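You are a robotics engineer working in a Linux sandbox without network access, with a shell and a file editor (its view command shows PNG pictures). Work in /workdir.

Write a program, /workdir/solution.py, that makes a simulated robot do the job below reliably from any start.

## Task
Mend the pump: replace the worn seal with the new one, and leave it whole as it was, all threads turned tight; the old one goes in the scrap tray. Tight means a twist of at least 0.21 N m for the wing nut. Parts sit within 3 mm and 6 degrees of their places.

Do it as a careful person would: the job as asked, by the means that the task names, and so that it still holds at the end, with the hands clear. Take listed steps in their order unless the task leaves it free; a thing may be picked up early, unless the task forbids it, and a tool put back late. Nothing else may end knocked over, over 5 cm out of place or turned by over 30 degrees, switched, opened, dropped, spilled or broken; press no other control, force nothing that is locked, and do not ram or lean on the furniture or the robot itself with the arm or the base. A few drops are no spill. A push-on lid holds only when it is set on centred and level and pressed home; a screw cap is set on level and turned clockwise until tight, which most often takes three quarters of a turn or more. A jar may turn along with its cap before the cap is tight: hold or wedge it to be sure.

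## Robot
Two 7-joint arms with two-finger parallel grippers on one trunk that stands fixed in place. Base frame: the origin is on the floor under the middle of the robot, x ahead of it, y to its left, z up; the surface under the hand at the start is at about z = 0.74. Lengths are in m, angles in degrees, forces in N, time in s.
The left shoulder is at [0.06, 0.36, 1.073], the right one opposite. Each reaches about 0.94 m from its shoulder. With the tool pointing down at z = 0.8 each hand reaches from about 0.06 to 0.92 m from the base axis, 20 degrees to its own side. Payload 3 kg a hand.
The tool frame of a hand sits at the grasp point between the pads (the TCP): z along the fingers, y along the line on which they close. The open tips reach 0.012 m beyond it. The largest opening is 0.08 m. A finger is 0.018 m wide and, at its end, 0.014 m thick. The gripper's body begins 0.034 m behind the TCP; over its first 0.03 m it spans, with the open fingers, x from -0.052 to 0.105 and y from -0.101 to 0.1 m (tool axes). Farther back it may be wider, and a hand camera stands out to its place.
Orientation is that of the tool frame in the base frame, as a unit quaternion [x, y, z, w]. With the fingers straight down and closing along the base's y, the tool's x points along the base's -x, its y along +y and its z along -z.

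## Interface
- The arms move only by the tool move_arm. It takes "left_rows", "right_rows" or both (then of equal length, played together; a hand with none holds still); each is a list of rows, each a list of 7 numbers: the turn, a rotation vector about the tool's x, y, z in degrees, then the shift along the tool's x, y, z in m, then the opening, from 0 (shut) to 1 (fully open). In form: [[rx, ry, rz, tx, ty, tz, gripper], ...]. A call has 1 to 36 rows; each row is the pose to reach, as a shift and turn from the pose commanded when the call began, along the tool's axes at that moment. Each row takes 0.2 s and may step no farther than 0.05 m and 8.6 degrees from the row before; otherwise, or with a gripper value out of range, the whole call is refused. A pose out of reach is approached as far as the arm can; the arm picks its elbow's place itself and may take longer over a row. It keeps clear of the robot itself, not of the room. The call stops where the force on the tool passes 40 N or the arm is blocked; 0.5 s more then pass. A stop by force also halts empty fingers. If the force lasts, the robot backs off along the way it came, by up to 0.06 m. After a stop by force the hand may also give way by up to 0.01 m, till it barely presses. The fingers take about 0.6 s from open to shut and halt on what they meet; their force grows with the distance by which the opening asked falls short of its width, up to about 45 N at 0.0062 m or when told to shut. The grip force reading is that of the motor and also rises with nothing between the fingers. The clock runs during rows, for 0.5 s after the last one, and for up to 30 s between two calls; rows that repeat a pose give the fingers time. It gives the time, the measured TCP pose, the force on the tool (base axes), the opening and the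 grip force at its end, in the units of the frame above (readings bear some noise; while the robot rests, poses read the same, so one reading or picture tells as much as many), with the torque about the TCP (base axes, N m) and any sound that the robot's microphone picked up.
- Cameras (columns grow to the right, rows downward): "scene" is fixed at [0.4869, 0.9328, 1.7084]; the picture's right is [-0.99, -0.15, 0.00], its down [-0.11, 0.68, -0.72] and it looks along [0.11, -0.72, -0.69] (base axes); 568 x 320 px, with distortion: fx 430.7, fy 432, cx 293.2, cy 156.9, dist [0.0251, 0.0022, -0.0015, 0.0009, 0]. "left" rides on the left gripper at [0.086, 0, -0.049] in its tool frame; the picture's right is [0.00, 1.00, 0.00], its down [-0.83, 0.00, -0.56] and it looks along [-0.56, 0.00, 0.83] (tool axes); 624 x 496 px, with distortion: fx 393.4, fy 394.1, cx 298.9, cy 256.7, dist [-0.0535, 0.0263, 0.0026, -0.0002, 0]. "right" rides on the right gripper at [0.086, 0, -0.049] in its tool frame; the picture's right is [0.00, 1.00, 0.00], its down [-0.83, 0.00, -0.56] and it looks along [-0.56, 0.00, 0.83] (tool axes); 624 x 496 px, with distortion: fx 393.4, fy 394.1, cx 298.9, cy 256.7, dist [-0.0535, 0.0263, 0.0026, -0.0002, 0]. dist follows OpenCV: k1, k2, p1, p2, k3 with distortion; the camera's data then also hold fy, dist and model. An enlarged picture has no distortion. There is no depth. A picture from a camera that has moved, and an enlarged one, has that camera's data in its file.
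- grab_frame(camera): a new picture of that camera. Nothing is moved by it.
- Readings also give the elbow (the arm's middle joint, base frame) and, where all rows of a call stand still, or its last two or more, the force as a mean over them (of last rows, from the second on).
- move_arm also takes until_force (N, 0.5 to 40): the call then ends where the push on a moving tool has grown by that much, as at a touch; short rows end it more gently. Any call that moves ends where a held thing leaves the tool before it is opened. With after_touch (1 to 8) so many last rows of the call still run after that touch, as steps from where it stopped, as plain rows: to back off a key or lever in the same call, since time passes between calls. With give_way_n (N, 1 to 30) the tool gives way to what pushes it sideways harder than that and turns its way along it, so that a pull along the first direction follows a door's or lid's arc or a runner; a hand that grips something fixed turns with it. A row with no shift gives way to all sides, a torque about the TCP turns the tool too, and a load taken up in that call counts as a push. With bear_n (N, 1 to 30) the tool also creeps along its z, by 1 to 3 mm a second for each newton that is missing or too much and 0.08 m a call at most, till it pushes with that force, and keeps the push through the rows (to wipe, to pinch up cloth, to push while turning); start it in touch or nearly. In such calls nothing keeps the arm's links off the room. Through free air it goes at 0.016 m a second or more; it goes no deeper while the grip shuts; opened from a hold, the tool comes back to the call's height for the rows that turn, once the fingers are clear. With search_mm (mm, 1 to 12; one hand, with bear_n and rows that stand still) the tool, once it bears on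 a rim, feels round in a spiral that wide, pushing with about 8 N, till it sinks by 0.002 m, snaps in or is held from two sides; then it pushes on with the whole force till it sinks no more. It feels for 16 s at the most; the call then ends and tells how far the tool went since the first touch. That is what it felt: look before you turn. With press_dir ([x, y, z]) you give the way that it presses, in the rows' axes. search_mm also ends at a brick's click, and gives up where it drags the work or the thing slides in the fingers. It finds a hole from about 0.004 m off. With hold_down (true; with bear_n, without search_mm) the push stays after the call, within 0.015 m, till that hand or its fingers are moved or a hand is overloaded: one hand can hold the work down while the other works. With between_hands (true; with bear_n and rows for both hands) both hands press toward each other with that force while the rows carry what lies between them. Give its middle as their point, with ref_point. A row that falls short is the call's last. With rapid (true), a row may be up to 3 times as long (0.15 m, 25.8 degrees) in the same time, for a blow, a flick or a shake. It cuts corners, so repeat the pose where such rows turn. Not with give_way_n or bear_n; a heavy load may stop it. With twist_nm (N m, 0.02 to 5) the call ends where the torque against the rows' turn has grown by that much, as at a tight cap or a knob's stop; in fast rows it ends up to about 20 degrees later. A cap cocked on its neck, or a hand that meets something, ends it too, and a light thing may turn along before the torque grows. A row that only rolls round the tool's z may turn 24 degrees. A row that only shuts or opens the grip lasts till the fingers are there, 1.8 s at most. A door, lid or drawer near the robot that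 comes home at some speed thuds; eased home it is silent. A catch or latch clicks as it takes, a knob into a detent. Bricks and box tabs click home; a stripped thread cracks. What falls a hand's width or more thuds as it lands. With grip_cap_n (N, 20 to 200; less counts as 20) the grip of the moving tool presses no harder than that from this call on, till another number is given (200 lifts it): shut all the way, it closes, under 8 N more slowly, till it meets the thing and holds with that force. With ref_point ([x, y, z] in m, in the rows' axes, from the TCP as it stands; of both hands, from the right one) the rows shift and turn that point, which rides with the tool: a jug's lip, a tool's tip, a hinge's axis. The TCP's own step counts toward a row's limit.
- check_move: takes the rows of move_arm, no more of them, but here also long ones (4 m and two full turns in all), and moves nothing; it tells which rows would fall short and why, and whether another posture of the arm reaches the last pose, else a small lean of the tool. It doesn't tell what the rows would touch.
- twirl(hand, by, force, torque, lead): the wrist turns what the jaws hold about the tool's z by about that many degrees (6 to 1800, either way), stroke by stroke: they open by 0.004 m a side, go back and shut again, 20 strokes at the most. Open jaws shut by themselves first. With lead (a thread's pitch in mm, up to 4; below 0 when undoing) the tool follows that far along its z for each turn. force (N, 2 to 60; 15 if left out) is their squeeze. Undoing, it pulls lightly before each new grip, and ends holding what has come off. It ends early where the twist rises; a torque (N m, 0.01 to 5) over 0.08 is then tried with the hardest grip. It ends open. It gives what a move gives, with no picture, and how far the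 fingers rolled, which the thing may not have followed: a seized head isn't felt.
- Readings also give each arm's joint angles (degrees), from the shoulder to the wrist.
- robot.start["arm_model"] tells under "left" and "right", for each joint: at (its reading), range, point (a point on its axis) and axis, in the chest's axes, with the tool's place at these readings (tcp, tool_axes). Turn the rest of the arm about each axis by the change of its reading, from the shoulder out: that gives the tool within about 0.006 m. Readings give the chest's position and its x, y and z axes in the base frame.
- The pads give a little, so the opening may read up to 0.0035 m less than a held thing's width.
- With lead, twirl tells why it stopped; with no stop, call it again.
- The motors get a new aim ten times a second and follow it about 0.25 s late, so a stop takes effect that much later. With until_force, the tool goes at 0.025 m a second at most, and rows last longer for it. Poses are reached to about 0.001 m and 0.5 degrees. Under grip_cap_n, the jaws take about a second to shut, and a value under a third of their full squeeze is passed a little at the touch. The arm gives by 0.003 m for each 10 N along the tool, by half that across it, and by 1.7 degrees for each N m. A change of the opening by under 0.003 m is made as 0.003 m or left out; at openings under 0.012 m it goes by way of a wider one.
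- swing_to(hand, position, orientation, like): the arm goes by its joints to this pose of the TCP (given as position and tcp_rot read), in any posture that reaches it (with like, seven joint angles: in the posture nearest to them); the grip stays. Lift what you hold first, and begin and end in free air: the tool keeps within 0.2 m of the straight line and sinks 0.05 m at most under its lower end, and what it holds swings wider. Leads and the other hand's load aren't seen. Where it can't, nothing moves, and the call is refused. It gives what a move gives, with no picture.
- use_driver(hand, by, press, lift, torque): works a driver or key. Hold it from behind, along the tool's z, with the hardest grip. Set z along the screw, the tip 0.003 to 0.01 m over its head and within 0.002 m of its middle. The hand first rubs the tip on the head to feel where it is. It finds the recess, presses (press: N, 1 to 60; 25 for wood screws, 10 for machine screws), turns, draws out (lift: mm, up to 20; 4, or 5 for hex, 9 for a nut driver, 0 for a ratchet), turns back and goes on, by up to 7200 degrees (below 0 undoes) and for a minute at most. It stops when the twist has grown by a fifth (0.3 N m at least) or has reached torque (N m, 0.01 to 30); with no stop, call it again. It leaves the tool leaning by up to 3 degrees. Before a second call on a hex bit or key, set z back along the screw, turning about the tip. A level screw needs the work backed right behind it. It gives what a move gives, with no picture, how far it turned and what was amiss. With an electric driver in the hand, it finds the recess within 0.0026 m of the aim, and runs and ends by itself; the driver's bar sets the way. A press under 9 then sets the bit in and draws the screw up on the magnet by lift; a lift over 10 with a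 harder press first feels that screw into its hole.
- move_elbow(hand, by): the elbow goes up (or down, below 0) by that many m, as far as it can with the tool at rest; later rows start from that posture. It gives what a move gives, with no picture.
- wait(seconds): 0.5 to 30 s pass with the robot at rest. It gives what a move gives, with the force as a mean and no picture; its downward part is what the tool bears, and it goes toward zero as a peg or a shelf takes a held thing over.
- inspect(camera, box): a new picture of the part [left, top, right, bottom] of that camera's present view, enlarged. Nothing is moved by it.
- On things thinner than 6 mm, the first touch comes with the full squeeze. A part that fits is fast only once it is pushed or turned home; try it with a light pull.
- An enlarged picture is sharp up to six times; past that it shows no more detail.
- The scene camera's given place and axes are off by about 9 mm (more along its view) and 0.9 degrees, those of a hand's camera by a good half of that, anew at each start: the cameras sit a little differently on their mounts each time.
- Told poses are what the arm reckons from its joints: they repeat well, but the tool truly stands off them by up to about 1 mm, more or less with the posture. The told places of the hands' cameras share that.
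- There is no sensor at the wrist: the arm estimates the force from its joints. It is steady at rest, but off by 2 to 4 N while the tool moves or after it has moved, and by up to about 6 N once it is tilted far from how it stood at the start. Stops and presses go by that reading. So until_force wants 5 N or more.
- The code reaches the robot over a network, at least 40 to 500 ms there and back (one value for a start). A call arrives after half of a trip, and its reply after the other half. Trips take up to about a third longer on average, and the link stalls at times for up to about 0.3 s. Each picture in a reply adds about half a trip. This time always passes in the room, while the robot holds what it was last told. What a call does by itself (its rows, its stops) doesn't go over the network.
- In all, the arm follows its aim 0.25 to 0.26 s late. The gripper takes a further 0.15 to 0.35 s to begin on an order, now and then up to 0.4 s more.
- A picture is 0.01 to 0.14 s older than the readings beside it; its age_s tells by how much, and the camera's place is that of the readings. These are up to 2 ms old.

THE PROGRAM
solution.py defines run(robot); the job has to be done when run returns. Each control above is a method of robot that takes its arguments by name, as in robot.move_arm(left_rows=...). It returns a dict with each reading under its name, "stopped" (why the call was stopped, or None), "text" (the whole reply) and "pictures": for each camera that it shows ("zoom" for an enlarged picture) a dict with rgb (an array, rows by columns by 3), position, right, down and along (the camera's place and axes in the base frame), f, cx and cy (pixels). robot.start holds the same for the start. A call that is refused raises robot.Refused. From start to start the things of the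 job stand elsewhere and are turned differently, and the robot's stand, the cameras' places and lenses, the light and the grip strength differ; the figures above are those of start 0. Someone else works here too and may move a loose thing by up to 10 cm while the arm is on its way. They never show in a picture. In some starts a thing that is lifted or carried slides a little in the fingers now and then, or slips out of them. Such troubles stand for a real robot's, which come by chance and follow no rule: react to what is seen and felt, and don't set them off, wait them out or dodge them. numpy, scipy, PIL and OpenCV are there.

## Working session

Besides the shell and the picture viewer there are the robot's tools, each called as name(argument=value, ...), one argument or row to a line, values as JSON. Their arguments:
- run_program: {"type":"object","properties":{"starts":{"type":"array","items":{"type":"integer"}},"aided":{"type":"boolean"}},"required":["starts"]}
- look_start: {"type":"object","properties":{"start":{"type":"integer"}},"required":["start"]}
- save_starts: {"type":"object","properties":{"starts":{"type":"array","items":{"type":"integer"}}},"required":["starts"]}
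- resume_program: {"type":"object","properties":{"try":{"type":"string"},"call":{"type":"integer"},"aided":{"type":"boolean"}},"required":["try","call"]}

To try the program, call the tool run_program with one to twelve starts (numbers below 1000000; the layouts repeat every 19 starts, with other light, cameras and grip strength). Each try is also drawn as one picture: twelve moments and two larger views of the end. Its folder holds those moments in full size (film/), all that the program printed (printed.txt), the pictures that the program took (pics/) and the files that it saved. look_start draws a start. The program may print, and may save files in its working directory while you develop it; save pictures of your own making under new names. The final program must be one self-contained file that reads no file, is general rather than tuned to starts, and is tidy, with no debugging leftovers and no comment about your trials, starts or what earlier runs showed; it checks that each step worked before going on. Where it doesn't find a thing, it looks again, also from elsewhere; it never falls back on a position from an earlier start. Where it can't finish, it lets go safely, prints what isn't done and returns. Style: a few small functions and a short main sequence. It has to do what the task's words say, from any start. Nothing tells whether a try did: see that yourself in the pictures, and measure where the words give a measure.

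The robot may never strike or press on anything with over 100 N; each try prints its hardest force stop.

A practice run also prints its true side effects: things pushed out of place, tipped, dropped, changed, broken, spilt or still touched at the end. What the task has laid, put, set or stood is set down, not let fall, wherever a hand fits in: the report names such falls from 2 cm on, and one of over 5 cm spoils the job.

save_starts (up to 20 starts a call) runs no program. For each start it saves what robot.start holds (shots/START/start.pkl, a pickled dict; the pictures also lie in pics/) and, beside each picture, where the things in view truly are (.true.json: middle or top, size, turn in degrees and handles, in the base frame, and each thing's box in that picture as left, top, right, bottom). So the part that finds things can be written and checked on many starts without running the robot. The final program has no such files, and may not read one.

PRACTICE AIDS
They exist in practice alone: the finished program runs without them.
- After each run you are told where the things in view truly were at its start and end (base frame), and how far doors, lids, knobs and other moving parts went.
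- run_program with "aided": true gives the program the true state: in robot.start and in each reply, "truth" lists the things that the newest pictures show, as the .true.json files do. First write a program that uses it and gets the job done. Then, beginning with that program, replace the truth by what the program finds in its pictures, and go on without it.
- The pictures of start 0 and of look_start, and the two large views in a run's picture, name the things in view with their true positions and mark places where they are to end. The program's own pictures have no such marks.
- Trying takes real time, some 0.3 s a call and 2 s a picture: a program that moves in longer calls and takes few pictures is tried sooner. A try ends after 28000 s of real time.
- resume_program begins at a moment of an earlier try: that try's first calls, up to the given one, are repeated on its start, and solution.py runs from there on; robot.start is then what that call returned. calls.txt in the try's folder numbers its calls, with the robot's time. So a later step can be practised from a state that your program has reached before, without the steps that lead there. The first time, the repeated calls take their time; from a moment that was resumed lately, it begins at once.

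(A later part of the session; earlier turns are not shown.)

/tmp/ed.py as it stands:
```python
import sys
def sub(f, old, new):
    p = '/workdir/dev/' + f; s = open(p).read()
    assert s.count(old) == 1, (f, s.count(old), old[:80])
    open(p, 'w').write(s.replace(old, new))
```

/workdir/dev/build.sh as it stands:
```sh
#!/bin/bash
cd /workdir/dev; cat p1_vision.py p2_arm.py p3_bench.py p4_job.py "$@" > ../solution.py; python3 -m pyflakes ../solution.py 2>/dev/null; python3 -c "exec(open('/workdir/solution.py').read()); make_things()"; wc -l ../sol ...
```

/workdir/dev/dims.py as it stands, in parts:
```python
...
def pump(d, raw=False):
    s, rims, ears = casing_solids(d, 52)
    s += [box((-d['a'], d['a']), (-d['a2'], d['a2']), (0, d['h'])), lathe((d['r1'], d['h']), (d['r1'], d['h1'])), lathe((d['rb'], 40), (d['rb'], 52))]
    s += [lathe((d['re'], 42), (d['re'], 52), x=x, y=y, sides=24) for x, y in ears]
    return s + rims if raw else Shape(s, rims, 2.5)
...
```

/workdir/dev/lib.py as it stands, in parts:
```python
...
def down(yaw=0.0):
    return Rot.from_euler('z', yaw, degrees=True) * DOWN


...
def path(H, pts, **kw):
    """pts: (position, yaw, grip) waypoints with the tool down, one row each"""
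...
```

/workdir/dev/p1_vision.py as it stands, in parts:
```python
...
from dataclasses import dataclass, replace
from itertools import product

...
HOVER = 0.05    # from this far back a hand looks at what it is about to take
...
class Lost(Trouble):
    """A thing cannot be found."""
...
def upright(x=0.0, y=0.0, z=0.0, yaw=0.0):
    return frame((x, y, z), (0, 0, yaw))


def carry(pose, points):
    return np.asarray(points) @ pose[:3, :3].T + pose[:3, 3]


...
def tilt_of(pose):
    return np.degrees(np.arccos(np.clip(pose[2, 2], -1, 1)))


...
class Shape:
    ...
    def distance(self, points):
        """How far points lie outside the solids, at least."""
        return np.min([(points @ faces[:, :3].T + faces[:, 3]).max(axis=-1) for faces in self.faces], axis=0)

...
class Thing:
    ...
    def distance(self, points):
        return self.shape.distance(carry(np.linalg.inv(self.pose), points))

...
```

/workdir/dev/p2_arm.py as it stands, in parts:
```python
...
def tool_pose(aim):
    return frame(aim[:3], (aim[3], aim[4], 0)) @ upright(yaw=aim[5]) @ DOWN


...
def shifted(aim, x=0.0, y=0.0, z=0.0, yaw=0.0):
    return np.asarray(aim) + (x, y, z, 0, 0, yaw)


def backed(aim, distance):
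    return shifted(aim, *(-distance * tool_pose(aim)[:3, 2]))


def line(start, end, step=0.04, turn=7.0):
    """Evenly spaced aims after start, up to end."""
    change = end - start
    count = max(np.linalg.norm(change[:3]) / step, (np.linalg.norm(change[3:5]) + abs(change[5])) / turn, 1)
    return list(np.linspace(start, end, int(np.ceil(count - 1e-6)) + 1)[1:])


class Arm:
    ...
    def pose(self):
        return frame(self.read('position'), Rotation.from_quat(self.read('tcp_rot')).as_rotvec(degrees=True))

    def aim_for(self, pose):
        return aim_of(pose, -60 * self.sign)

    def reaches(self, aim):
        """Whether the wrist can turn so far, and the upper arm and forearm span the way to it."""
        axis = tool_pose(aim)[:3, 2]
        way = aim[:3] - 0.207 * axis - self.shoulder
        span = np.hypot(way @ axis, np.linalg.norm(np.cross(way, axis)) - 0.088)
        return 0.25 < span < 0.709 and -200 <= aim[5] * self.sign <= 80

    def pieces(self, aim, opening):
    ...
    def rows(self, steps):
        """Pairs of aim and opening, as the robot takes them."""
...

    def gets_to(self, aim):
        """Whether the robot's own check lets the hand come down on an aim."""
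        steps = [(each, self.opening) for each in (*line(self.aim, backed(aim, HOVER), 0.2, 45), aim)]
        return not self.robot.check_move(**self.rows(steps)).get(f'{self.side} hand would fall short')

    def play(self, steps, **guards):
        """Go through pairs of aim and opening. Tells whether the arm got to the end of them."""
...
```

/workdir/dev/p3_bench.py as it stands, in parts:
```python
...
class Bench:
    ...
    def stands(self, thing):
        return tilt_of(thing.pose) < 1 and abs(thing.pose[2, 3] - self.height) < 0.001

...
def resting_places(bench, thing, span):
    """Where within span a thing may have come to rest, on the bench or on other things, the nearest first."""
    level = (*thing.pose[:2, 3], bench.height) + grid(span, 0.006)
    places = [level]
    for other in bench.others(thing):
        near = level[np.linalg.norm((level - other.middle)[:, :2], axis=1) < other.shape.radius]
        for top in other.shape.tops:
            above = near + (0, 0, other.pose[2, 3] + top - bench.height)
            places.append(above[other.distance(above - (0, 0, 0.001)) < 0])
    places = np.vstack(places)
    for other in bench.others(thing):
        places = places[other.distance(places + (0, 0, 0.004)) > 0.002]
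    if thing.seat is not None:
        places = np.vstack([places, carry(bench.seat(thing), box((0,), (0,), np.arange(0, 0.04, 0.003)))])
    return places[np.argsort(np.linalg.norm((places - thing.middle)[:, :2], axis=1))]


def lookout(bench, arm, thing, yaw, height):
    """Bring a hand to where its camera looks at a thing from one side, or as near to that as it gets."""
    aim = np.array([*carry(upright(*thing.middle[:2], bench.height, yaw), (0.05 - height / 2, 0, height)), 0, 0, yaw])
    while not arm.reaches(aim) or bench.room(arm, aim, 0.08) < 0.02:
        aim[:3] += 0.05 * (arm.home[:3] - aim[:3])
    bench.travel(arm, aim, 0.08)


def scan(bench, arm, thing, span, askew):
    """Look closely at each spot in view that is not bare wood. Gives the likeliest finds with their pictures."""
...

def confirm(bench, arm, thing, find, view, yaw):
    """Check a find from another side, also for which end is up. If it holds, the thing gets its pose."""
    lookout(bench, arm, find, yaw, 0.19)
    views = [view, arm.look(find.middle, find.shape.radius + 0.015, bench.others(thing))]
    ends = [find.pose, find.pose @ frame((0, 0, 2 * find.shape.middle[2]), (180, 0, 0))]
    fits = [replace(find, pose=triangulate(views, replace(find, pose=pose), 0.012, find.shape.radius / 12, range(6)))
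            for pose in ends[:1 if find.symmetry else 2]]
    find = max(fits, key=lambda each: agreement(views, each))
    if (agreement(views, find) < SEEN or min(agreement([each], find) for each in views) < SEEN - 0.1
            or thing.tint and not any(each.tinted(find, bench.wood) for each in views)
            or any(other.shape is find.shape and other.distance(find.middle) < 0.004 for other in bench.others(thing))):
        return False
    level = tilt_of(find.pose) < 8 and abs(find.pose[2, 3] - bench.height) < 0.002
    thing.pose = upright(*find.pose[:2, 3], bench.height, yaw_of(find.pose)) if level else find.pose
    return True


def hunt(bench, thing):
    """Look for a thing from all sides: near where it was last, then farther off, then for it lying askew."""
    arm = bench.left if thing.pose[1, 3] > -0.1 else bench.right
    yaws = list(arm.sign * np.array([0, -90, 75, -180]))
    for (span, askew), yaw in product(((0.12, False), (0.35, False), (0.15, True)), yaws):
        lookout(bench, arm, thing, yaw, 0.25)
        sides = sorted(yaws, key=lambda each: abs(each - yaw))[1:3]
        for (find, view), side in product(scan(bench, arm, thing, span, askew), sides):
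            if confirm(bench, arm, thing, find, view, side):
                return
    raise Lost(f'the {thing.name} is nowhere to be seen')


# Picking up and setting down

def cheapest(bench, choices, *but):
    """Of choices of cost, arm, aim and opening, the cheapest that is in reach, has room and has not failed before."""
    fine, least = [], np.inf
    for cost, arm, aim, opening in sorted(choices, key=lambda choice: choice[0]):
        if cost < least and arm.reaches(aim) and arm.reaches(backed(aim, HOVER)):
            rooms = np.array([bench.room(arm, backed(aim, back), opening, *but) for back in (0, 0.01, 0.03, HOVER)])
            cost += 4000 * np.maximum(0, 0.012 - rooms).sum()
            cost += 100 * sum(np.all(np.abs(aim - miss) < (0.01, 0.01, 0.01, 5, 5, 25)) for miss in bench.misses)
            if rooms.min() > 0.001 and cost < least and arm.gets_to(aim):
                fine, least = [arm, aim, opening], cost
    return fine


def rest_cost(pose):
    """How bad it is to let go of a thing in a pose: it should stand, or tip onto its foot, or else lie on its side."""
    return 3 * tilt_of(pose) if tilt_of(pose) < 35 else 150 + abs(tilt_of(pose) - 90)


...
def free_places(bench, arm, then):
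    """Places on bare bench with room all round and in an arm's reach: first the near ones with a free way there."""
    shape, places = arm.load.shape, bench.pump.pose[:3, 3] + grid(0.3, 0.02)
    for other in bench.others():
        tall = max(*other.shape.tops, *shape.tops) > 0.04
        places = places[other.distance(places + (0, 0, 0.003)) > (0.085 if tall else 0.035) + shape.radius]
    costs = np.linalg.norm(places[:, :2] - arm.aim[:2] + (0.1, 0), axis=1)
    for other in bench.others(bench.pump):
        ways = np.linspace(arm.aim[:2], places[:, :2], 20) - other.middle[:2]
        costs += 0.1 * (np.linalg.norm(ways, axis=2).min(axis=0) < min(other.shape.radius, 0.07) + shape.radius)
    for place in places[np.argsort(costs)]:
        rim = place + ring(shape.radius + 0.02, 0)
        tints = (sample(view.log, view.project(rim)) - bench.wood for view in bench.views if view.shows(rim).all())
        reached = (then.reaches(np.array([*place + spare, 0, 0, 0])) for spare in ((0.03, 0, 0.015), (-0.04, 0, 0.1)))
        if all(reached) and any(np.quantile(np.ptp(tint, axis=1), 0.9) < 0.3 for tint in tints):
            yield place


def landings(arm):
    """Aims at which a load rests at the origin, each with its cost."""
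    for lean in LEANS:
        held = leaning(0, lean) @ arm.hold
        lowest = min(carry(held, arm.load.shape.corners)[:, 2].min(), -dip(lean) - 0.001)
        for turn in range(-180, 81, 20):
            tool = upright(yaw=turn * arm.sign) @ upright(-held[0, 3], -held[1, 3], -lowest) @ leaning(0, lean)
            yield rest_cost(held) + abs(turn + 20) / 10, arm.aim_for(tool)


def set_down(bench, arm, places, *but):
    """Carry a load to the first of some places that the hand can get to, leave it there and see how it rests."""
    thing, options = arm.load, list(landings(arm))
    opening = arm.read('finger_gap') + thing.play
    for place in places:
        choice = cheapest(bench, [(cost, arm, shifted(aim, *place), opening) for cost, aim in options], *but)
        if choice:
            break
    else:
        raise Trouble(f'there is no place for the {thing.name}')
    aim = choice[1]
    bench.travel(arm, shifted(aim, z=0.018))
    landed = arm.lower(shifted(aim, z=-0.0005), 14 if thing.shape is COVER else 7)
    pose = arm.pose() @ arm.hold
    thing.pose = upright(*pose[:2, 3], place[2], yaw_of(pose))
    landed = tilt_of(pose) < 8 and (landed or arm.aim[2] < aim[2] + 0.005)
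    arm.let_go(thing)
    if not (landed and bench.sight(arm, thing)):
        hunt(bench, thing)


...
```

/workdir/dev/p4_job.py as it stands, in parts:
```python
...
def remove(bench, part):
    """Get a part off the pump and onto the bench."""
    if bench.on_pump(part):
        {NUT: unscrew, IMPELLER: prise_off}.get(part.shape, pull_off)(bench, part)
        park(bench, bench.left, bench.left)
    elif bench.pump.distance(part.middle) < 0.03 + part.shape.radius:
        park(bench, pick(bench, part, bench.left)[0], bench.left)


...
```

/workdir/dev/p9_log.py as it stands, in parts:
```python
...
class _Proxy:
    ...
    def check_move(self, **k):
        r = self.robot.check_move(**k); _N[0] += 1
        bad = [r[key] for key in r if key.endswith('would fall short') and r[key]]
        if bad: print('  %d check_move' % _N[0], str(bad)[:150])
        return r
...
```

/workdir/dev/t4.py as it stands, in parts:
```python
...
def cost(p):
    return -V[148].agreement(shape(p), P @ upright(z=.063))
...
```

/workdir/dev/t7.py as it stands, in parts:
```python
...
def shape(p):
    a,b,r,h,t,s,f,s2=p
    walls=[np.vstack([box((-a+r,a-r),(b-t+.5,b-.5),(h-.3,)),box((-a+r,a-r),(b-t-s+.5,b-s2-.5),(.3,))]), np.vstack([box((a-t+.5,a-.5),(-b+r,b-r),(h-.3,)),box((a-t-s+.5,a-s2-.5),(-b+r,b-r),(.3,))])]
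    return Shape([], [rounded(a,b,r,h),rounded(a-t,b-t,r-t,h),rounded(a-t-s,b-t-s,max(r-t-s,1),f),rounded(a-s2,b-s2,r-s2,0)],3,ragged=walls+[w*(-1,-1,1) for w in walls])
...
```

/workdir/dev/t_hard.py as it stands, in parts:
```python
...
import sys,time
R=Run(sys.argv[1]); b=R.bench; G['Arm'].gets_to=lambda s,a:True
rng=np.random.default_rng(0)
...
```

```bash
cd /workdir/dev; cat > /tmp/e1.py <<'EOF'
import sys; sys.path.insert(0,'/tmp')
from ed import sub
sub('p2_arm.py', '''        """Whether the wrist can turn so far, and the upper arm and forearm span the way to it."""
        axis = tool_pose(aim)[:3, 2]
        way = aim[:3] - 0.207 * axis - self.shoulder
        span = np.hypot(way @ axis, np.linalg.norm(np.cross(way, axis)) - 0.088)
        return 0.25 < span < 0.709 and -200 <= aim[5] * self.sign <= 80
''', '''        """Whether the upper arm and forearm span the way to the wrist, and the wrist can bend and turn so far."""
        axis = tool_pose(aim)[:3, 2]
        way = aim[:3] - 0.207 * axis - self.shoulder
        along, across = way @ axis, np.linalg.norm(np.cross(way, axis)) - 0.088
        span = np.hypot(along, across)
        if not 0.25 < span < 0.709:
            return False
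        bend = np.degrees(np.arctan2(across, along) - np.arccos((span ** 2 + 0.0476) / (0.786 * span)))
        return bend > -13 and -200 <= aim[5] * self.sign <= 80
''')
sub('p2_arm.py', '''    def gets_to(self, aim):
        """Whether the robot's own check lets the hand come down on an aim."""
        steps = [(each, self.opening) for each in (*line(self.aim, backed(aim, HOVER), 0.2, 45), aim)]
        return not self.robot.check_move(**self.rows(steps)).get(f'{self.side} hand would fall short')

''', '')
sub('p3_bench.py', ' and cost < least and arm.gets_to(aim):', ' and cost < least:')
sub('p3_bench.py', '''    return 3 * tilt_of(pose) if tilt_of(pose) < 35 else 150 + abs(tilt_of(pose) - 90)
''', '''    return 3 * tilt_of(pose) if tilt_of(pose) < 35 else LYING + 3 * abs(tilt_of(pose) - 88)
''')
sub('p3_bench.py', '''# Picking up and setting down

''', '''# Picking up and setting down. Ways of doing so have a cost; one by which a thing is left lying costs this much:

LYING = 400


''')
sub('p3_bench.py', '''    costs = np.linalg.norm(places[:, :2] - arm.aim[:2] + (0.1, 0), axis=1)
''', '''    costs = np.linalg.norm(places[:, :2] - (max(0.52, arm.aim[0] - 0.1), arm.aim[1]), axis=1)
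''')
sub('p3_bench.py', '''    """Aims at which a load rests at the origin, each with its cost."""
''', '''    """Aims at which a load rests at the origin, each with its cost. One that lies should point away from the arm."""
''')
sub('p3_bench.py', '''            yield rest_cost(held) + abs(turn + 20) / 10, arm.aim_for(tool)
''', '''            top = carry(tool @ arm.hold, (0, 0, 1))
            yield rest_cost(held) + abs(turn + 20) / 10 + 50 * (1 - top[0]) * (top[2] < 0.8), arm.aim_for(tool)
''')
sub('p3_bench.py', '''    for place in places:
        choice = cheapest(bench, [(cost, arm, shifted(aim, *place), opening) for cost, aim in options], *but)
        if choice:
''', '''    for limit, place in product((LYING, np.inf), islice(places, 60)):
        choices = [(cost, arm, shifted(aim, *place), opening) for cost, aim in options if cost < limit]
        choice = cheapest(bench, choices, *but)
        if choice:
''')
sub('p1_vision.py', 'from itertools import product', 'from itertools import islice, product')
sub('p4_job.py', '''    elif bench.pump.distance(part.middle) < 0.03 + part.shape.radius:
''', '''    elif not bench.stands(part) or bench.pump.distance(part.middle) < 0.03 + part.shape.radius:
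''')
sub('p3_bench.py', '''    """Look for a thing from all sides: near where it was last, then farther off, then for it lying askew."""
    arm = bench.left if thing.pose[1, 3] > -0.1 else bench.right
    yaws = list(arm.sign * np.array([0, -90, 75, -180]))
    for (span, askew), yaw in product(((0.12, False), (0.35, False), (0.15, True)), yaws):
        lookout(bench, arm, thing, yaw, 0.25)
        sides = sorted(yaws, key=lambda each: abs(each - yaw))[1:3]
        for (find, view), side in product(scan(bench, arm, thing, span, askew), sides):
            if confirm(bench, arm, thing, find, view, side):
                return
    raise Lost(f'the {thing.name} is nowhere to be seen')
''', '''    """Look for a thing from all sides: near where it was last, farther off, lying askew, and all over the bench."""
    last, sides = thing.pose, (0, -90, 75, -180)
    looks = [(last, side, *how) for how in ((0.12, False), (0.3, False), (0.15, True)) for side in sides]
    spread = [upright(x, bench.pump.pose[1, 3] + y) for x, y in product((0.42, 0.7), (-0.5, -0.25, 0, 0.25))]
    looks += [(centre, side, 0.16, False) for side in sides[:2] for centre in spread]
    for centre, side, span, askew in looks:
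        arm, thing.pose = bench.nearer(centre), centre
        lookout(bench, arm, thing, side, 0.25)
        for find, view in scan(bench, arm, thing, span, askew):
            for other_side in sorted(sides, key=lambda each: abs(each - side))[1:3]:
                if confirm(bench, thing, find, view, other_side):
                    return
    thing.pose = last
    raise Lost(f'the {thing.name} is nowhere to be seen')
''')
sub('p3_bench.py', '''def confirm(bench, arm, thing, find, view, yaw):
    """Check a find from another side, also for which end is up. If it holds, the thing gets its pose."""
    lookout(bench, arm, find, yaw, 0.19)
''', '''def confirm(bench, arm, thing, find, view, side):
    """Check a find from another side, also for which end is up. If it holds, the thing gets its pose."""
    lookout(bench, arm, find, side, 0.19)
''')
sub('p3_bench.py', 'if confirm(bench, thing, find, view, other_side):', 'if confirm(bench, arm, thing, find, view, other_side):')
sub('p3_bench.py', '''def lookout(bench, arm, thing, yaw, height):
    """Bring a hand to where its camera looks at a thing from one side, or as near to that as it gets."""
''', '''def lookout(bench, arm, thing, side, height):
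    """Bring a hand to where its camera looks at a thing from one side, or as near to that as it gets."""
    yaw = side * arm.sign
''')
sub('p3_bench.py', "arm, thing.pose = bench.nearer(centre), centre", "arm, thing.pose = bench.left if centre[1, 3] > -0.1 else bench.right, centre")
sub('p3_bench.py', '''    places = np.vstack(places)
''', '''    places = np.vstack(places)
    places = places[places[:, 0] > 0.28]
''')
EOF
python3 /tmp/e1.py; sed -i "s/; G\['Arm'\].gets_to=lambda s,a:True//" t_hard.py; ./build.sh p9_log.py; ls ../runs | tail -30
```

```text
1370 ../solution.py
038_start10
038_start15
038_start17
038_start2
038_start3
038_start6
039_start11
039_start12
039_start18
039_start5
039_start7
039_start8
040_start380
040_start385
040_start387
040_start388
040_start389
040_start390
040_start391
040_start392
040_start393
040_start394
040_start396
040_start398
041_start11
041_start12
041_start18
041_start5
041_start7
041_start8
```

```bash
cd /workdir/dev; cat > /tmp/e1.py <<'EOF'
import sys; sys.path.insert(0,'/tmp')
from ed import sub
sub('p3_bench.py', '''    thing.pose = last
''', '')
sub('p3_bench.py', '''    last, sides = thing.pose, (0, -90, 75, -180)
    looks = [(last, side, *how)''', '''    sides = (0, -90, 75, -180)
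    looks = [(thing.pose, side, *how)''')
EOF
python3 /tmp/e1.py; ./build.sh p9_log.py; time python3 t_hard.py 040_start380
```

```text
1369 ../solution.py
[0.6749 0.1595 0.7405]
wing nut 1 1 0.6s l l l l l l l l X70@113/z5 r X75@-25/z5 X75@-25/z5 l l l X85@19/z0 X88@11/z0 l l l l l l l l l l l l l l l l l l l l l l l
wing nut 1 0 0.4s l l l l l l l X45@-10/z14 X49@124/z14 r l X70@-27/z5 l l l l l l l l l l l l l l l l l l l l l l l l l l l l
retainer 0 0.5s l l l X40@-153/z14 X44@-74/z14 X47@-140/z14 X49@104/z14 l X63@17/z5 l l l l X84@-69/z0 X84@0/z0 l l l l l l l l l l l l l l l l l l l l l l l l l
worn seal 0 0.4s l l l l l X51@21/z14 l l l X70@121/z5 l l l l X81@-42/z5 l l X94@-27/z0 l X97@-30/z0 l l l l l l l l l l l l l l l l l l l l
real	1m18.326s
user	1m18.387s
sys	0m0.100s
```

run_program(
  starts=[400,401,402,403,404,405,406,407,408,409,410,411],
  aided=true,
)

```text
start 400: the program ran to its end; ended at 968 s after 388 calls; force stops 0; side effects: none; picture: runs/042_start400/film.png
truly, at the start (base frame, m): new seal middle [0.744, 0.272, 0.747], turned 35.0 degrees; three eared casing middle [0.776, 0.16, 0.823], turned -90.0 degrees; impeller retainer middle [0.775, 0.16, 0.828], turned -90.0 degrees; wing nut middle [0.826, 0.16, 0.826], turned -90.0 degrees; wing nut middle [0.753, 0.206, 0.826], turned -90.0 degrees; wing nut middle [0.753, 0.114, 0.826], turned -90.0 degrees; scrap top [0.673, 0.028, 0.744], turned -44.0 degrees; scrap tray middle [0.673, 0.028, 0.751], turned -44.0 degrees
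truly, at the end (base frame, m): new seal middle [0.775, 0.16, 0.796], turned -45.0 degrees; three eared casing middle [0.777, 0.16, 0.823], turned -90.0 degrees; impeller retainer middle [0.775, 0.16, 0.828], turned -95.0 degrees; wing nut middle [0.826, 0.16, 0.826], turned -31.0 degrees; wing nut middle [0.753, 0.206, 0.826], turned 46.0 degrees; wing nut middle [0.753, 0.114, 0.826], turned 35.0 degrees; worn seal middle [0.675, 0.029, 0.751], turned -72.0 degrees; scrap top [0.673, 0.028, 0.744], turned -44.0 degrees
386 The pump is mended and the worn seal is in the tray.

start 401: the program ran to its end; ended at 942 s after 389 calls; force stops 0; side effects: none; picture: runs/042_start401/film.png
truly, at the start (base frame, m): new seal middle [0.735, 0.166, 0.747], turned -3.0 degrees; three eared casing middle [0.626, 0.21, 0.823], turned -90.0 degrees; wing nut middle [0.676, 0.21, 0.826], turned -90.0 degrees; wing nut middle [0.603, 0.256, 0.826], turned -90.0 degrees; wing nut middle [0.603, 0.164, 0.826], turned -90.0 degrees; scrap top [0.685, -0.04, 0.744], turned -90.0 degrees; scrap tray middle [0.685, -0.04, 0.751], turned -90.0 degrees
truly, at the end (base frame, m): new seal middle [0.625, 0.21, 0.796], turned -45.0 degrees; three eared casing middle [0.627, 0.21, 0.823], turned -90.0 degrees; wing nut middle [0.676, 0.21, 0.826], turned -39.0 degrees; wing nut middle [0.603, 0.256, 0.826], turned 52.0 degrees; wing nut middle [0.603, 0.164, 0.826], turned 34.0 degrees; worn seal middle [0.688, -0.039, 0.751], turned -95.0 degrees; scrap top [0.685, -0.04, 0.744], turned -90.0 degrees
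387 The pump is mended and the worn seal is in the tray.

start 402: the program ran to its end; ended at 1126 s after 412 calls; force stops 0; side effects: none; picture: runs/042_start402/film.png
truly, at the start (base frame, m): new seal middle [0.814, 0.094, 0.747], turned 124.0 degrees; three eared casing middle [0.676, 0.11, 0.823], turned -90.0 degrees; wing nut middle [0.726, 0.11, 0.826], turned -90.0 degrees; wing nut middle [0.653, 0.156, 0.826], turned -90.0 degrees; wing nut middle [0.653, 0.064, 0.826], turned -90.0 degrees; scrap top [0.57, -0.021, 0.744], turned -33.0 degrees; scrap tray middle [0.57, -0.021, 0.751], turned -33.0 degrees
truly, at the end (base frame, m): new seal middle [0.675, 0.11, 0.796], turned 75.0 degrees; three eared casing middle [0.676, 0.11, 0.823], turned -89.0 degrees; wing nut middle [0.726, 0.11, 0.826], turned -46.0 degrees; wing nut middle [0.653, 0.156, 0.826], turned 44.0 degrees; wing nut middle [0.653, 0.064, 0.826], turned 28.0 degrees; worn seal middle [0.57, -0.02, 0.751], turned -87.0 degrees; scrap top [0.57, -0.021, 0.744], turned -33.0 degrees
410 The pump is mended and the worn seal is in the tray.

start 403: the program ran to its end; ended at 990 s after 400 calls; force stops 0; side effects: none; picture: runs/042_start403/film.png
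truly, at the start (base frame, m): new seal middle [0.691, -0.028, 0.747], turned 32.0 degrees; three eared casing middle [0.676, 0.16, 0.823], turned -90.0 degrees; impeller retainer middle [0.675, 0.16, 0.828], turned -90.0 degrees; wing nut middle [0.726, 0.16, 0.826], turned -90.0 degrees; wing nut middle [0.653, 0.206, 0.826], turned -90.0 degrees; wing nut middle [0.653, 0.114, 0.826], turned -90.0 degrees; scrap top [0.548, 0.119, 0.744], turned 92.0 degrees; scrap tray middle [0.548, 0.119, 0.751], turned 92.0 degrees; leaflet middle [0.894, 0.183, 0.873], turned -89.0 degrees
truly, at the end (base frame, m): new seal middle [0.675, 0.159, 0.796], turned 28.0 degrees; three eared casing middle [0.676, 0.16, 0.823], turned -90.0 degrees; impeller retainer middle [0.675, 0.16, 0.828], turned -94.0 degrees; wing nut middle [0.726, 0.16, 0.826], turned -34.0 degrees; wing nut middle [0.653, 0.206, 0.826], turned 37.0 degrees; wing nut middle [0.653, 0.114, 0.826], turned 13.0 degrees; worn seal middle [0.548, 0.117, 0.751], turned -102.0 degrees; scrap top [0.548, 0.119, 0.744], turned 92.0 degrees
398 The pump is mended and the worn seal is in the tray.

start 404: the program ran to its end; ended at 1045 s after 388 calls; force stops 0; side effects: none; picture: runs/042_start404/film.png
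truly, at the start (base frame, m): new seal middle [0.511, 0.159, 0.747], turned 53.0 degrees; three eared casing middle [0.626, 0.21, 0.823], turned -90.0 degrees; impeller retainer middle [0.625, 0.21, 0.828], turned -90.0 degrees; wing nut middle [0.676, 0.21, 0.826], turned -90.0 degrees; wing nut middle [0.603, 0.256, 0.826], turned -90.0 degrees; wing nut middle [0.603, 0.164, 0.826], turned -90.0 degrees; scrap top [0.62, -0.009, 0.744], turned 46.0 degrees; scrap tray middle [0.62, -0.009, 0.751], turned 46.0 degrees
truly, at the end (base frame, m): new seal middle [0.626, 0.21, 0.796], turned 48.0 degrees; three eared casing middle [0.626, 0.21, 0.823], turned -89.0 degrees; impeller retainer middle [0.625, 0.21, 0.828], turned -95.0 degrees; wing nut middle [0.676, 0.21, 0.826], turned -35.0 degrees; wing nut middle [0.603, 0.256, 0.826], turned 48.0 degrees; wing nut middle [0.603, 0.164, 0.826], turned 37.0 degrees; worn seal middle [0.621, -0.007, 0.751], turned -91.0 degrees; scrap top [0.62, -0.009, 0.744], turned 46.0 degrees
386 The pump is mended and the worn seal is in the tray.

start 405: the program ran to its end; ended at 1077 s after 447 calls; force stops 0; side effects: none; picture: runs/042_start405/film.png
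truly, at the start (base frame, m): new seal middle [0.67, 0.148, 0.747], turned -25.0 degrees; three eared casing middle [0.626, 0.06, 0.823], turned -90.0 degrees; impeller retainer middle [0.625, 0.06, 0.828], turned -90.0 degrees; wing nut middle [0.676, 0.06, 0.826], turned -90.0 degrees; wing nut middle [0.603, 0.106, 0.826], turned -90.0 degrees; wing nut middle [0.603, 0.014, 0.826], turned -90.0 degrees; scrap top [0.602, -0.1, 0.744], turned -124.0 degrees; scrap tray middle [0.602, -0.1, 0.751], turned -124.0 degrees; leaflet middle [0.876, -0.073, 0.873], turned -80.0 degrees
truly, at the end (base frame, m): new seal middle [0.625, 0.06, 0.796], turned 45.0 degrees; three eared casing middle [0.626, 0.06, 0.823], turned -89.0 degrees; impeller retainer middle [0.625, 0.06, 0.828], turned -92.0 degrees; wing nut middle [0.676, 0.06, 0.826], turned -43.0 degrees; wing nut middle [0.603, 0.106, 0.826], turned 30.0 degrees; wing nut middle [0.603, 0.014, 0.826], turned 37.0 degrees; worn seal middle [0.603, -0.1, 0.751], turned -106.0 degrees; scrap top [0.602, -0.1, 0.744], turned -124.0 degrees
178 Trying again: the new seal does not go home
199 found new seal [386.  60. 747.] tilt 0 in 16 calls TRUE [0.385, 0.06, 0.747] yaw 47.0 tilt 0
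204 Trying again: the new seal is not where it was
221 found new seal [407. 107. 747.] tilt 0 in 17 calls TRUE [0.406, 0.107, 0.747] yaw 50.0 tilt 0
445 The pump is mended and the worn seal is in the tray.

start 406: the program ran to its end; ended at 1021 s after 419 calls; force stops 0; side effects: none; picture: runs/042_start406/film.png
truly, at the start (base frame, m): new seal middle [0.772, 0.233, 0.747], turned 15.0 degrees; three eared casing middle [0.726, 0.11, 0.823], turned -90.0 degrees; wing nut middle [0.776, 0.11, 0.826], turned -90.0 degrees; wing nut middle [0.703, 0.156, 0.826], turned -90.0 degrees; wing nut middle [0.703, 0.064, 0.826], turned -90.0 degrees; scrap top [0.785, -0.14, 0.744], turned -90.0 degrees
truly, at the end (base frame, m): new seal middle [0.725, 0.11, 0.796], turned 69.0 degrees; three eared casing middle [0.726, 0.109, 0.823], turned -90.0 degrees; wing nut middle [0.776, 0.11, 0.826], turned -38.0 degrees; wing nut middle [0.703, 0.156, 0.826], turned 38.0 degrees; wing nut middle [0.703, 0.064, 0.826], turned 22.0 degrees; worn seal middle [0.788, -0.138, 0.751], turned -83.0 degrees; scrap top [0.785, -0.14, 0.744], turned -90.0 degrees
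235 Trying again: the casing is not where it was
243 found casing [ 617. -173.  770.] tilt 0 in 8 calls TRUE [0.617, -0.174, 0.771] yaw -96.0 tilt 0
417 The pump is mended and the worn seal is in the tray.

start 407: the program ran to its end; ended at 1093 s after 399 calls; force stops 0; side effects: none; picture: runs/042_start407/film.png
truly, at the start (base frame, m): new seal middle [0.677, -0.128, 0.747], turned 56.0 degrees; three eared casing middle [0.726, 0.01, 0.823], turned -90.0 degrees; wing nut middle [0.776, 0.01, 0.826], turned -90.0 degrees; wing nut middle [0.703, 0.056, 0.826], turned -90.0 degrees; wing nut middle [0.703, -0.036, 0.826], turned -90.0 degrees; scrap top [0.785, -0.24, 0.744], turned -90.0 degrees
truly, at the end (base frame, m): new seal middle [0.725, 0.01, 0.796], turned 21.0 degrees; three eared casing middle [0.727, 0.01, 0.823], turned -90.0 degrees; wing nut middle [0.776, 0.01, 0.826], turned -34.0 degrees; wing nut middle [0.703, 0.056, 0.826], turned 54.0 degrees; wing nut middle [0.703, -0.036, 0.826], turned 35.0 degrees; worn seal middle [0.788, -0.239, 0.751], turned -87.0 degrees; scrap top [0.785, -0.24, 0.744], turned -90.0 degrees
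397 The pump is mended and the worn seal is in the tray.

start 408: the program ran to its end; ended at 949 s after 387 calls; force stops 0; side effects: none; picture: runs/042_start408/film.png
truly, at the start (base frame, m): new seal middle [0.667, 0.271, 0.747], turned -58.0 degrees; three eared casing middle [0.626, 0.11, 0.823], turned -90.0 degrees; impeller retainer middle [0.625, 0.11, 0.828], turned -90.0 degrees; wing nut middle [0.676, 0.11, 0.826], turned -90.0 degrees; wing nut middle [0.603, 0.156, 0.826], turned -90.0 degrees; wing nut middle [0.603, 0.064, 0.826], turned -90.0 degrees; scrap top [0.613, -0.048, 0.744], turned 125.0 degrees; scrap tray middle [0.613, -0.048, 0.751], turned 125.0 degrees; leaflet middle [0.888, -0.016, 0.873], turned -93.0 degrees
truly, at the end (base frame, m): new seal middle [0.625, 0.11, 0.796], turned -63.0 degrees; three eared casing middle [0.626, 0.11, 0.823], turned -90.0 degrees; impeller retainer middle [0.625, 0.11, 0.828], turned -93.0 degrees; wing nut middle [0.676, 0.11, 0.826], turned -30.0 degrees; wing nut middle [0.603, 0.156, 0.826], turned 54.0 degrees; wing nut middle [0.603, 0.064, 0.826], turned 28.0 degrees; worn seal middle [0.614, -0.046, 0.751], turned -136.0 degrees; scrap top [0.613, -0.048, 0.744], turned 125.0 degrees
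385 The pump is mended and the worn seal is in the tray.

start 409: the program ran to its end; ended at 1045 s after 415 calls; force stops 0; side effects: none; picture: runs/042_start409/film.png
truly, at the start (base frame, m): new seal middle [0.543, -0.044, 0.747], turned 39.0 degrees; three eared casing middle [0.726, 0.06, 0.823], turned -90.0 degrees; wing nut middle [0.776, 0.06, 0.826], turned -90.0 degrees; wing nut middle [0.703, 0.106, 0.826], turned -90.0 degrees; wing nut middle [0.703, 0.014, 0.826], turned -90.0 degrees; scrap top [0.749, -0.166, 0.744], turned 164.0 degrees; scrap tray middle [0.749, -0.166, 0.751], turned 164.0 degrees
truly, at the end (base frame, m): new seal middle [0.725, 0.06, 0.796], turned 34.0 degrees; three eared casing middle [0.726, 0.06, 0.823], turned -90.0 degrees; wing nut middle [0.776, 0.06, 0.826], turned -93.0 degrees; wing nut middle [0.703, 0.106, 0.826], turned 49.0 degrees; wing nut middle [0.703, 0.014, 0.826], turned 5.0 degrees; worn seal middle [0.751, -0.166, 0.751], turned -86.0 degrees; scrap top [0.749, -0.166, 0.744], turned 164.0 degrees
413 The pump is mended and the worn seal is in the tray.

start 410: the program ran to its end; ended at 979 s after 389 calls; force stops 0; side effects: none; picture: runs/042_start410/film.png
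truly, at the start (base frame, m): new seal middle [0.657, 0.157, 0.747], turned 103.0 degrees; three eared casing middle [0.726, 0.01, 0.823], turned -90.0 degrees; wing nut middle [0.776, 0.01, 0.826], turned -90.0 degrees; wing nut middle [0.703, 0.056, 0.826], turned -90.0 degrees; wing nut middle [0.703, -0.036, 0.826], turned -90.0 degrees; scrap top [0.601, -0.11, 0.744], turned -14.0 degrees; scrap tray middle [0.601, -0.11, 0.751], turned -14.0 degrees
truly, at the end (base frame, m): new seal middle [0.725, 0.01, 0.796], turned 94.0 degrees; three eared casing middle [0.726, 0.01, 0.823], turned -89.0 degrees; wing nut middle [0.776, 0.01, 0.826], turned -38.0 degrees; wing nut middle [0.703, 0.056, 0.826], turned 47.0 degrees; wing nut middle [0.703, -0.036, 0.826], turned 22.0 degrees; worn seal middle [0.601, -0.114, 0.751], turned -86.0 degrees; scrap top [0.601, -0.11, 0.744], turned -14.0 degrees
387 The pump is mended and the worn seal is in the tray.

start 411: the program ran to its end; ended at 1001 s after 410 calls; force stops 0; side effects: none; picture: runs/042_start411/film.png
truly, at the start (base frame, m): new seal middle [0.655, -0.117, 0.747], turned -174.0 degrees; three eared casing middle [0.676, 0.01, 0.823], turned -90.0 degrees; wing nut middle [0.726, 0.01, 0.826], turned -90.0 degrees; wing nut middle [0.653, 0.056, 0.826], turned -90.0 degrees; wing nut middle [0.653, -0.036, 0.826], turned -90.0 degrees; scrap top [0.735, -0.24, 0.744], turned -90.0 degrees; scrap tray middle [0.735, -0.24, 0.751], turned -90.0 degrees
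truly, at the end (base frame, m): new seal middle [0.675, 0.01, 0.796], turned -134.0 degrees; three eared casing middle [0.676, 0.01, 0.823], turned -89.0 degrees; wing nut middle [0.726, 0.01, 0.826], turned -41.0 degrees; wing nut middle [0.653, 0.056, 0.826], turned 34.0 degrees; wing nut middle [0.653, -0.036, 0.826], turned 7.0 degrees; worn seal middle [0.737, -0.24, 0.751], turned -83.0 degrees; scrap top [0.735, -0.24, 0.744], turned -90.0 degrees
408 The pump is mended and the worn seal is in the tray.
```

```bash
cd /workdir/runs; awk '$1+0>=160 && $1+0<=226' 042_start405/log.txt | cut -c1-210
```

```text
  160 484s l travel<set_down n13 [ 0.6022 -0.0988  0.7782] [ -0.   -0.1 -39.8] F [1.0, 1.2, 0.7] Tz 0.03 gap 0.0217  
  161 487s l lower<set_down n8 [ 0.603  -0.0991  0.7603] [ -0.   -0.1 -39.8] F [-0.1, 1.1, 1.2] Tz -0.05 gap 0.0217  
  162 488s l grip<let_go n2 [ 0.6026 -0.0993  0.7593] [ -0.   -0.1 -39.8] F [-0.2, 1.2, 0.7] Tz 0.02 gap 0.0328  
  163 489s l let_go<set_down n3 [ 0.6026 -0.099   0.8104] [ -0.   -0.1 -39.8] F [0.4, 1.7, -1.4] Tz -0.03 gap 0.0328  
    164 spot worn seal span 0.008 agree 0.75 [ 0.6034 -0.0994  0.7439] yaw -19.9 tilt 0 moved [ 0.3 -0.3  0. ] TRUE [0.603, -0.1, 0.751] yaw -106.0 tilt 0
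    165 spot tray span 0.015 agree 0.60 [ 0.6032 -0.1004  0.7399] yaw 54.4 tilt 0 moved [ 0.4 -1.3  0. ] TRUE [0.602, -0.1, 0.751] yaw -124.0 tilt 0
    165 grasp new seal [0.6705 0.1481 0.7399] yaw 0.0 tilt 0 left [  0.6705   0.1481   0.7564  -0.       0.     -90.    ] opening 0.0330
  166 494s l travel<take n11 [0.6703 0.1486 0.8059] [ -0.1   0.1 -89.8] F [-0.7, 1.9, 0.1] Tz 0.0 gap 0.0328  
    167 spot new seal span 0.008 agree 0.89 [0.6701 0.1483 0.7399] yaw 0.0 tilt 0 moved [-0.5  0.3  0. ] TRUE [0.67, 0.148, 0.747] yaw -25.0 tilt 0
  168 496s l settle<take n2 [0.6699 0.1489 0.7785] [ -0.1   0.2 -89.8] F [0.7, 0.3, 1.1] Tz -0.07 gap 0.0328  
  169 swing err [-0.2  0.5  0.2] 
  170 499s l lower<take n9 [0.6703 0.1485 0.7564] [ -0.1   0.2 -89.8] F [1.1, 1.0, 0.7] Tz -0.02 gap 0.0328  
  171 501s l grip<take n2 [0.6703 0.1486 0.7563] [ -0.1   0.2 -89.8] F [1.2, 0.9, 0.6] Tz -0.01 gap 0.0217  
  172 502s l pick<fetch n3 [0.67   0.149  0.7808] [ -0.1   0.2 -89.8] F [-0.5, 1.9, -0.9] Tz -0.05 gap 0.0217  
  173 506s l travel<bring n14 [0.6252 0.0603 0.8576] [ -0.   -0.2 -20.3] F [-0.6, 2.3, 1.2] Tz -0.06 gap 0.0217  
    174 held new seal agree 0.67 [0.     0.0002 0.0159] yaw 90.0 tilt 180 TRUE [0.625, 0.06, 0.848] yaw 46.0 tilt 0
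    174 hold changed [0.18 0.   0.58] yaw -0.0
  175 507s l settle<bring n2 [0.6251 0.0601 0.8564] [ -0.   -0.1 -20.4] F [-0.8, 2.2, 1.1] Tz -0.11 gap 0.0217  
  176 swing err [-0.2  0.5 -0.3] 
  177 512s l lower<slide_on n19 [0.6254 0.0598 0.8174] [ -0.   -0.2 -20.4] F [-0.5, 0.9, 0.2] Tz 0.1 gap 0.0217  stopped in row 17 (left hand): the force on the tool changed by as much as was asked; the command
  178 514s l lower<slide_on n6 [0.6255 0.0598 0.8173] [ -0.1  -0.1 -20. ] F [-0.3, 1.3, 0.9] Tz -0.14 gap 0.0217  stopped in row 4 (left hand): the force on the tool changed by as much as was asked; the command
  179 518s l travel<set_down n17 [0.3849 0.0599 0.7748] [  0.2   0.2 -20. ] F [-0.6, 1.4, 0.2] Tz -0.07 gap 0.0217  
  180 520s l lower<set_down n8 [0.3849 0.0601 0.7564] [  0.2   0.2 -20. ] F [0.0, 0.9, -0.6] Tz -0.11 gap 0.0217  
  181 522s l grip<let_go n2 [0.3849 0.0602 0.7564] [  0.2   0.1 -20. ] F [0.0, 0.9, -0.6] Tz -0.11 gap 0.0328  
  182 523s l let_go<set_down n3 [0.3853 0.0602 0.8062] [  0.2   0.1 -20. ] F [-0.4, 1.4, 0.0] Tz 0.03 gap 0.0328  
    183 spot new seal span 0.008 agree 0.89 [0.3853 0.0606 0.7399] yaw 70.0 tilt 0 moved [0.4 0.3 0. ] TRUE [0.385, 0.06, 0.747] yaw 47.0 tilt 0
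  183 hunt new seal from [0.3853 0.0606 0.7399] yaw 70.0 tilt 0
  184 526s l travel<lookout n8 [0.3105 0.0599 0.9919] [0.2 0.1 0. ] F [0.5, 2.7, 0.2] Tz -0.13 gap 0.08  
    197 scan new seal span 0.12  tiles 12: 0.89 [0.3857 0.06   0.7399] yaw 68.8 tilt 1;
  198 542s l travel<lookout n14 [0.3745 0.0164 0.9307] [ 0.   0.2 75. ] F [-0.2, 1.2, 1.1] Tz -0.03 gap 0.08  
    199 confirm new seal [0.3855 0.0601 0.7403] yaw 69.3 tilt 1 [0.88 0.87] TRUE [0.385, 0.06, 0.747] yaw 47.0 tilt 0
    199 confirm new seal [0.3853 0.0597 0.7554] yaw 70.8 tilt 177 [0.68 0.52] TRUE [0.385, 0.06, 0.747] yaw 47.0 tilt 0
    199 grasp new seal [0.3855 0.0601 0.7399] yaw 69.3 tilt 0 left [  0.3855   0.0601   0.7564  -0.      -0.     -20.6629] opening 0.0330
  200 547s l travel<travel n14 [0.3603 0.4189 1.082 ] [ 0.2  0.2 -0.1] F [0.0, 2.3, 0.5] Tz -0.07 gap 0.08  
  201 548s l settle<travel n2 [0.3603 0.4188 1.0821] [0.2 0.2 0. ] F [-0.2, 2.3, 0.5] Tz -0.08 gap 0.08  
  202 swing err [0.5 0.  0.4] 
  203 554s l travel<take n15 [0.3853 0.0597 0.8066] [ -0.1   0.2 -20.5] F [0.0, 1.9, 0.9] Tz -0.08 gap 0.0335  
    204 spot new seal span 0.008 agree 0.02 [0.3921 0.059  0.7399] yaw 69.3 tilt 0 moved [ 6.6 -1.1  0. ] TRUE [0.406, 0.107, 0.747] yaw 50.0 tilt 0
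  204 hunt new seal from [0.3855 0.0601 0.7399] yaw 69.3 tilt 0
  205 557s l travel<lookout n8 [0.3104 0.0602 0.9896] [-0.   0.2  0.1] F [-1.0, 1.1, 1.4] Tz -0.09 gap 0.08  
    219 scan new seal span 0.12  tiles 13: 0.88 [0.4074 0.1067 0.7399] yaw 70.7 tilt 1;
  220 572s l travel<lookout n14 [0.3955 0.0632 0.93  ] [ 0.1  0.1 75.1] F [-0.1, 0.2, -1.3] Tz 0.01 gap 0.08  
    221 confirm new seal [0.4066 0.1067 0.741 ] yaw 73.8 tilt 1 [0.87 0.89] TRUE [0.406, 0.107, 0.747] yaw 50.0 tilt 0
    221 confirm new seal [0.4057 0.1057 0.7569] yaw 70.8 tilt 175 [0.61 0.59] TRUE [0.406, 0.107, 0.747] yaw 50.0 tilt 0
    221 grasp new seal [0.4066 0.1067 0.7399] yaw 73.8 tilt 0 left [  0.4066   0.1067   0.7564  -0.      -0.     -16.1663] opening 0.0330
  222 578s l travel<travel n14 [0.3601 0.42   1.0801] [-0.1 -0.   0.2] F [0.2, 1.9, 0.9] Tz -0.15 gap 0.08  
  223 579s l settle<travel n2 [0.3602 0.42   1.0801] [-0.1 -0.   0.2] F [0.2, 1.9, 0.9] Tz -0.16 gap 0.08  
  224 swing err [0.1 0.1 0. ] 
  225 584s l travel<take n14 [0.4062 0.1066 0.8065] [  0.1  -0.1 -16. ] F [-0.7, 0.8, 0.9] Tz -0.02 gap 0.0328  
    226 spot new seal span 0.008 agree 0.89 [0.4068 0.107  0.7399] yaw 73.8 tilt 0 moved [0.2 0.3 0. ] TRUE [0.406, 0.107, 0.747] yaw 50.0 tilt 0
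```

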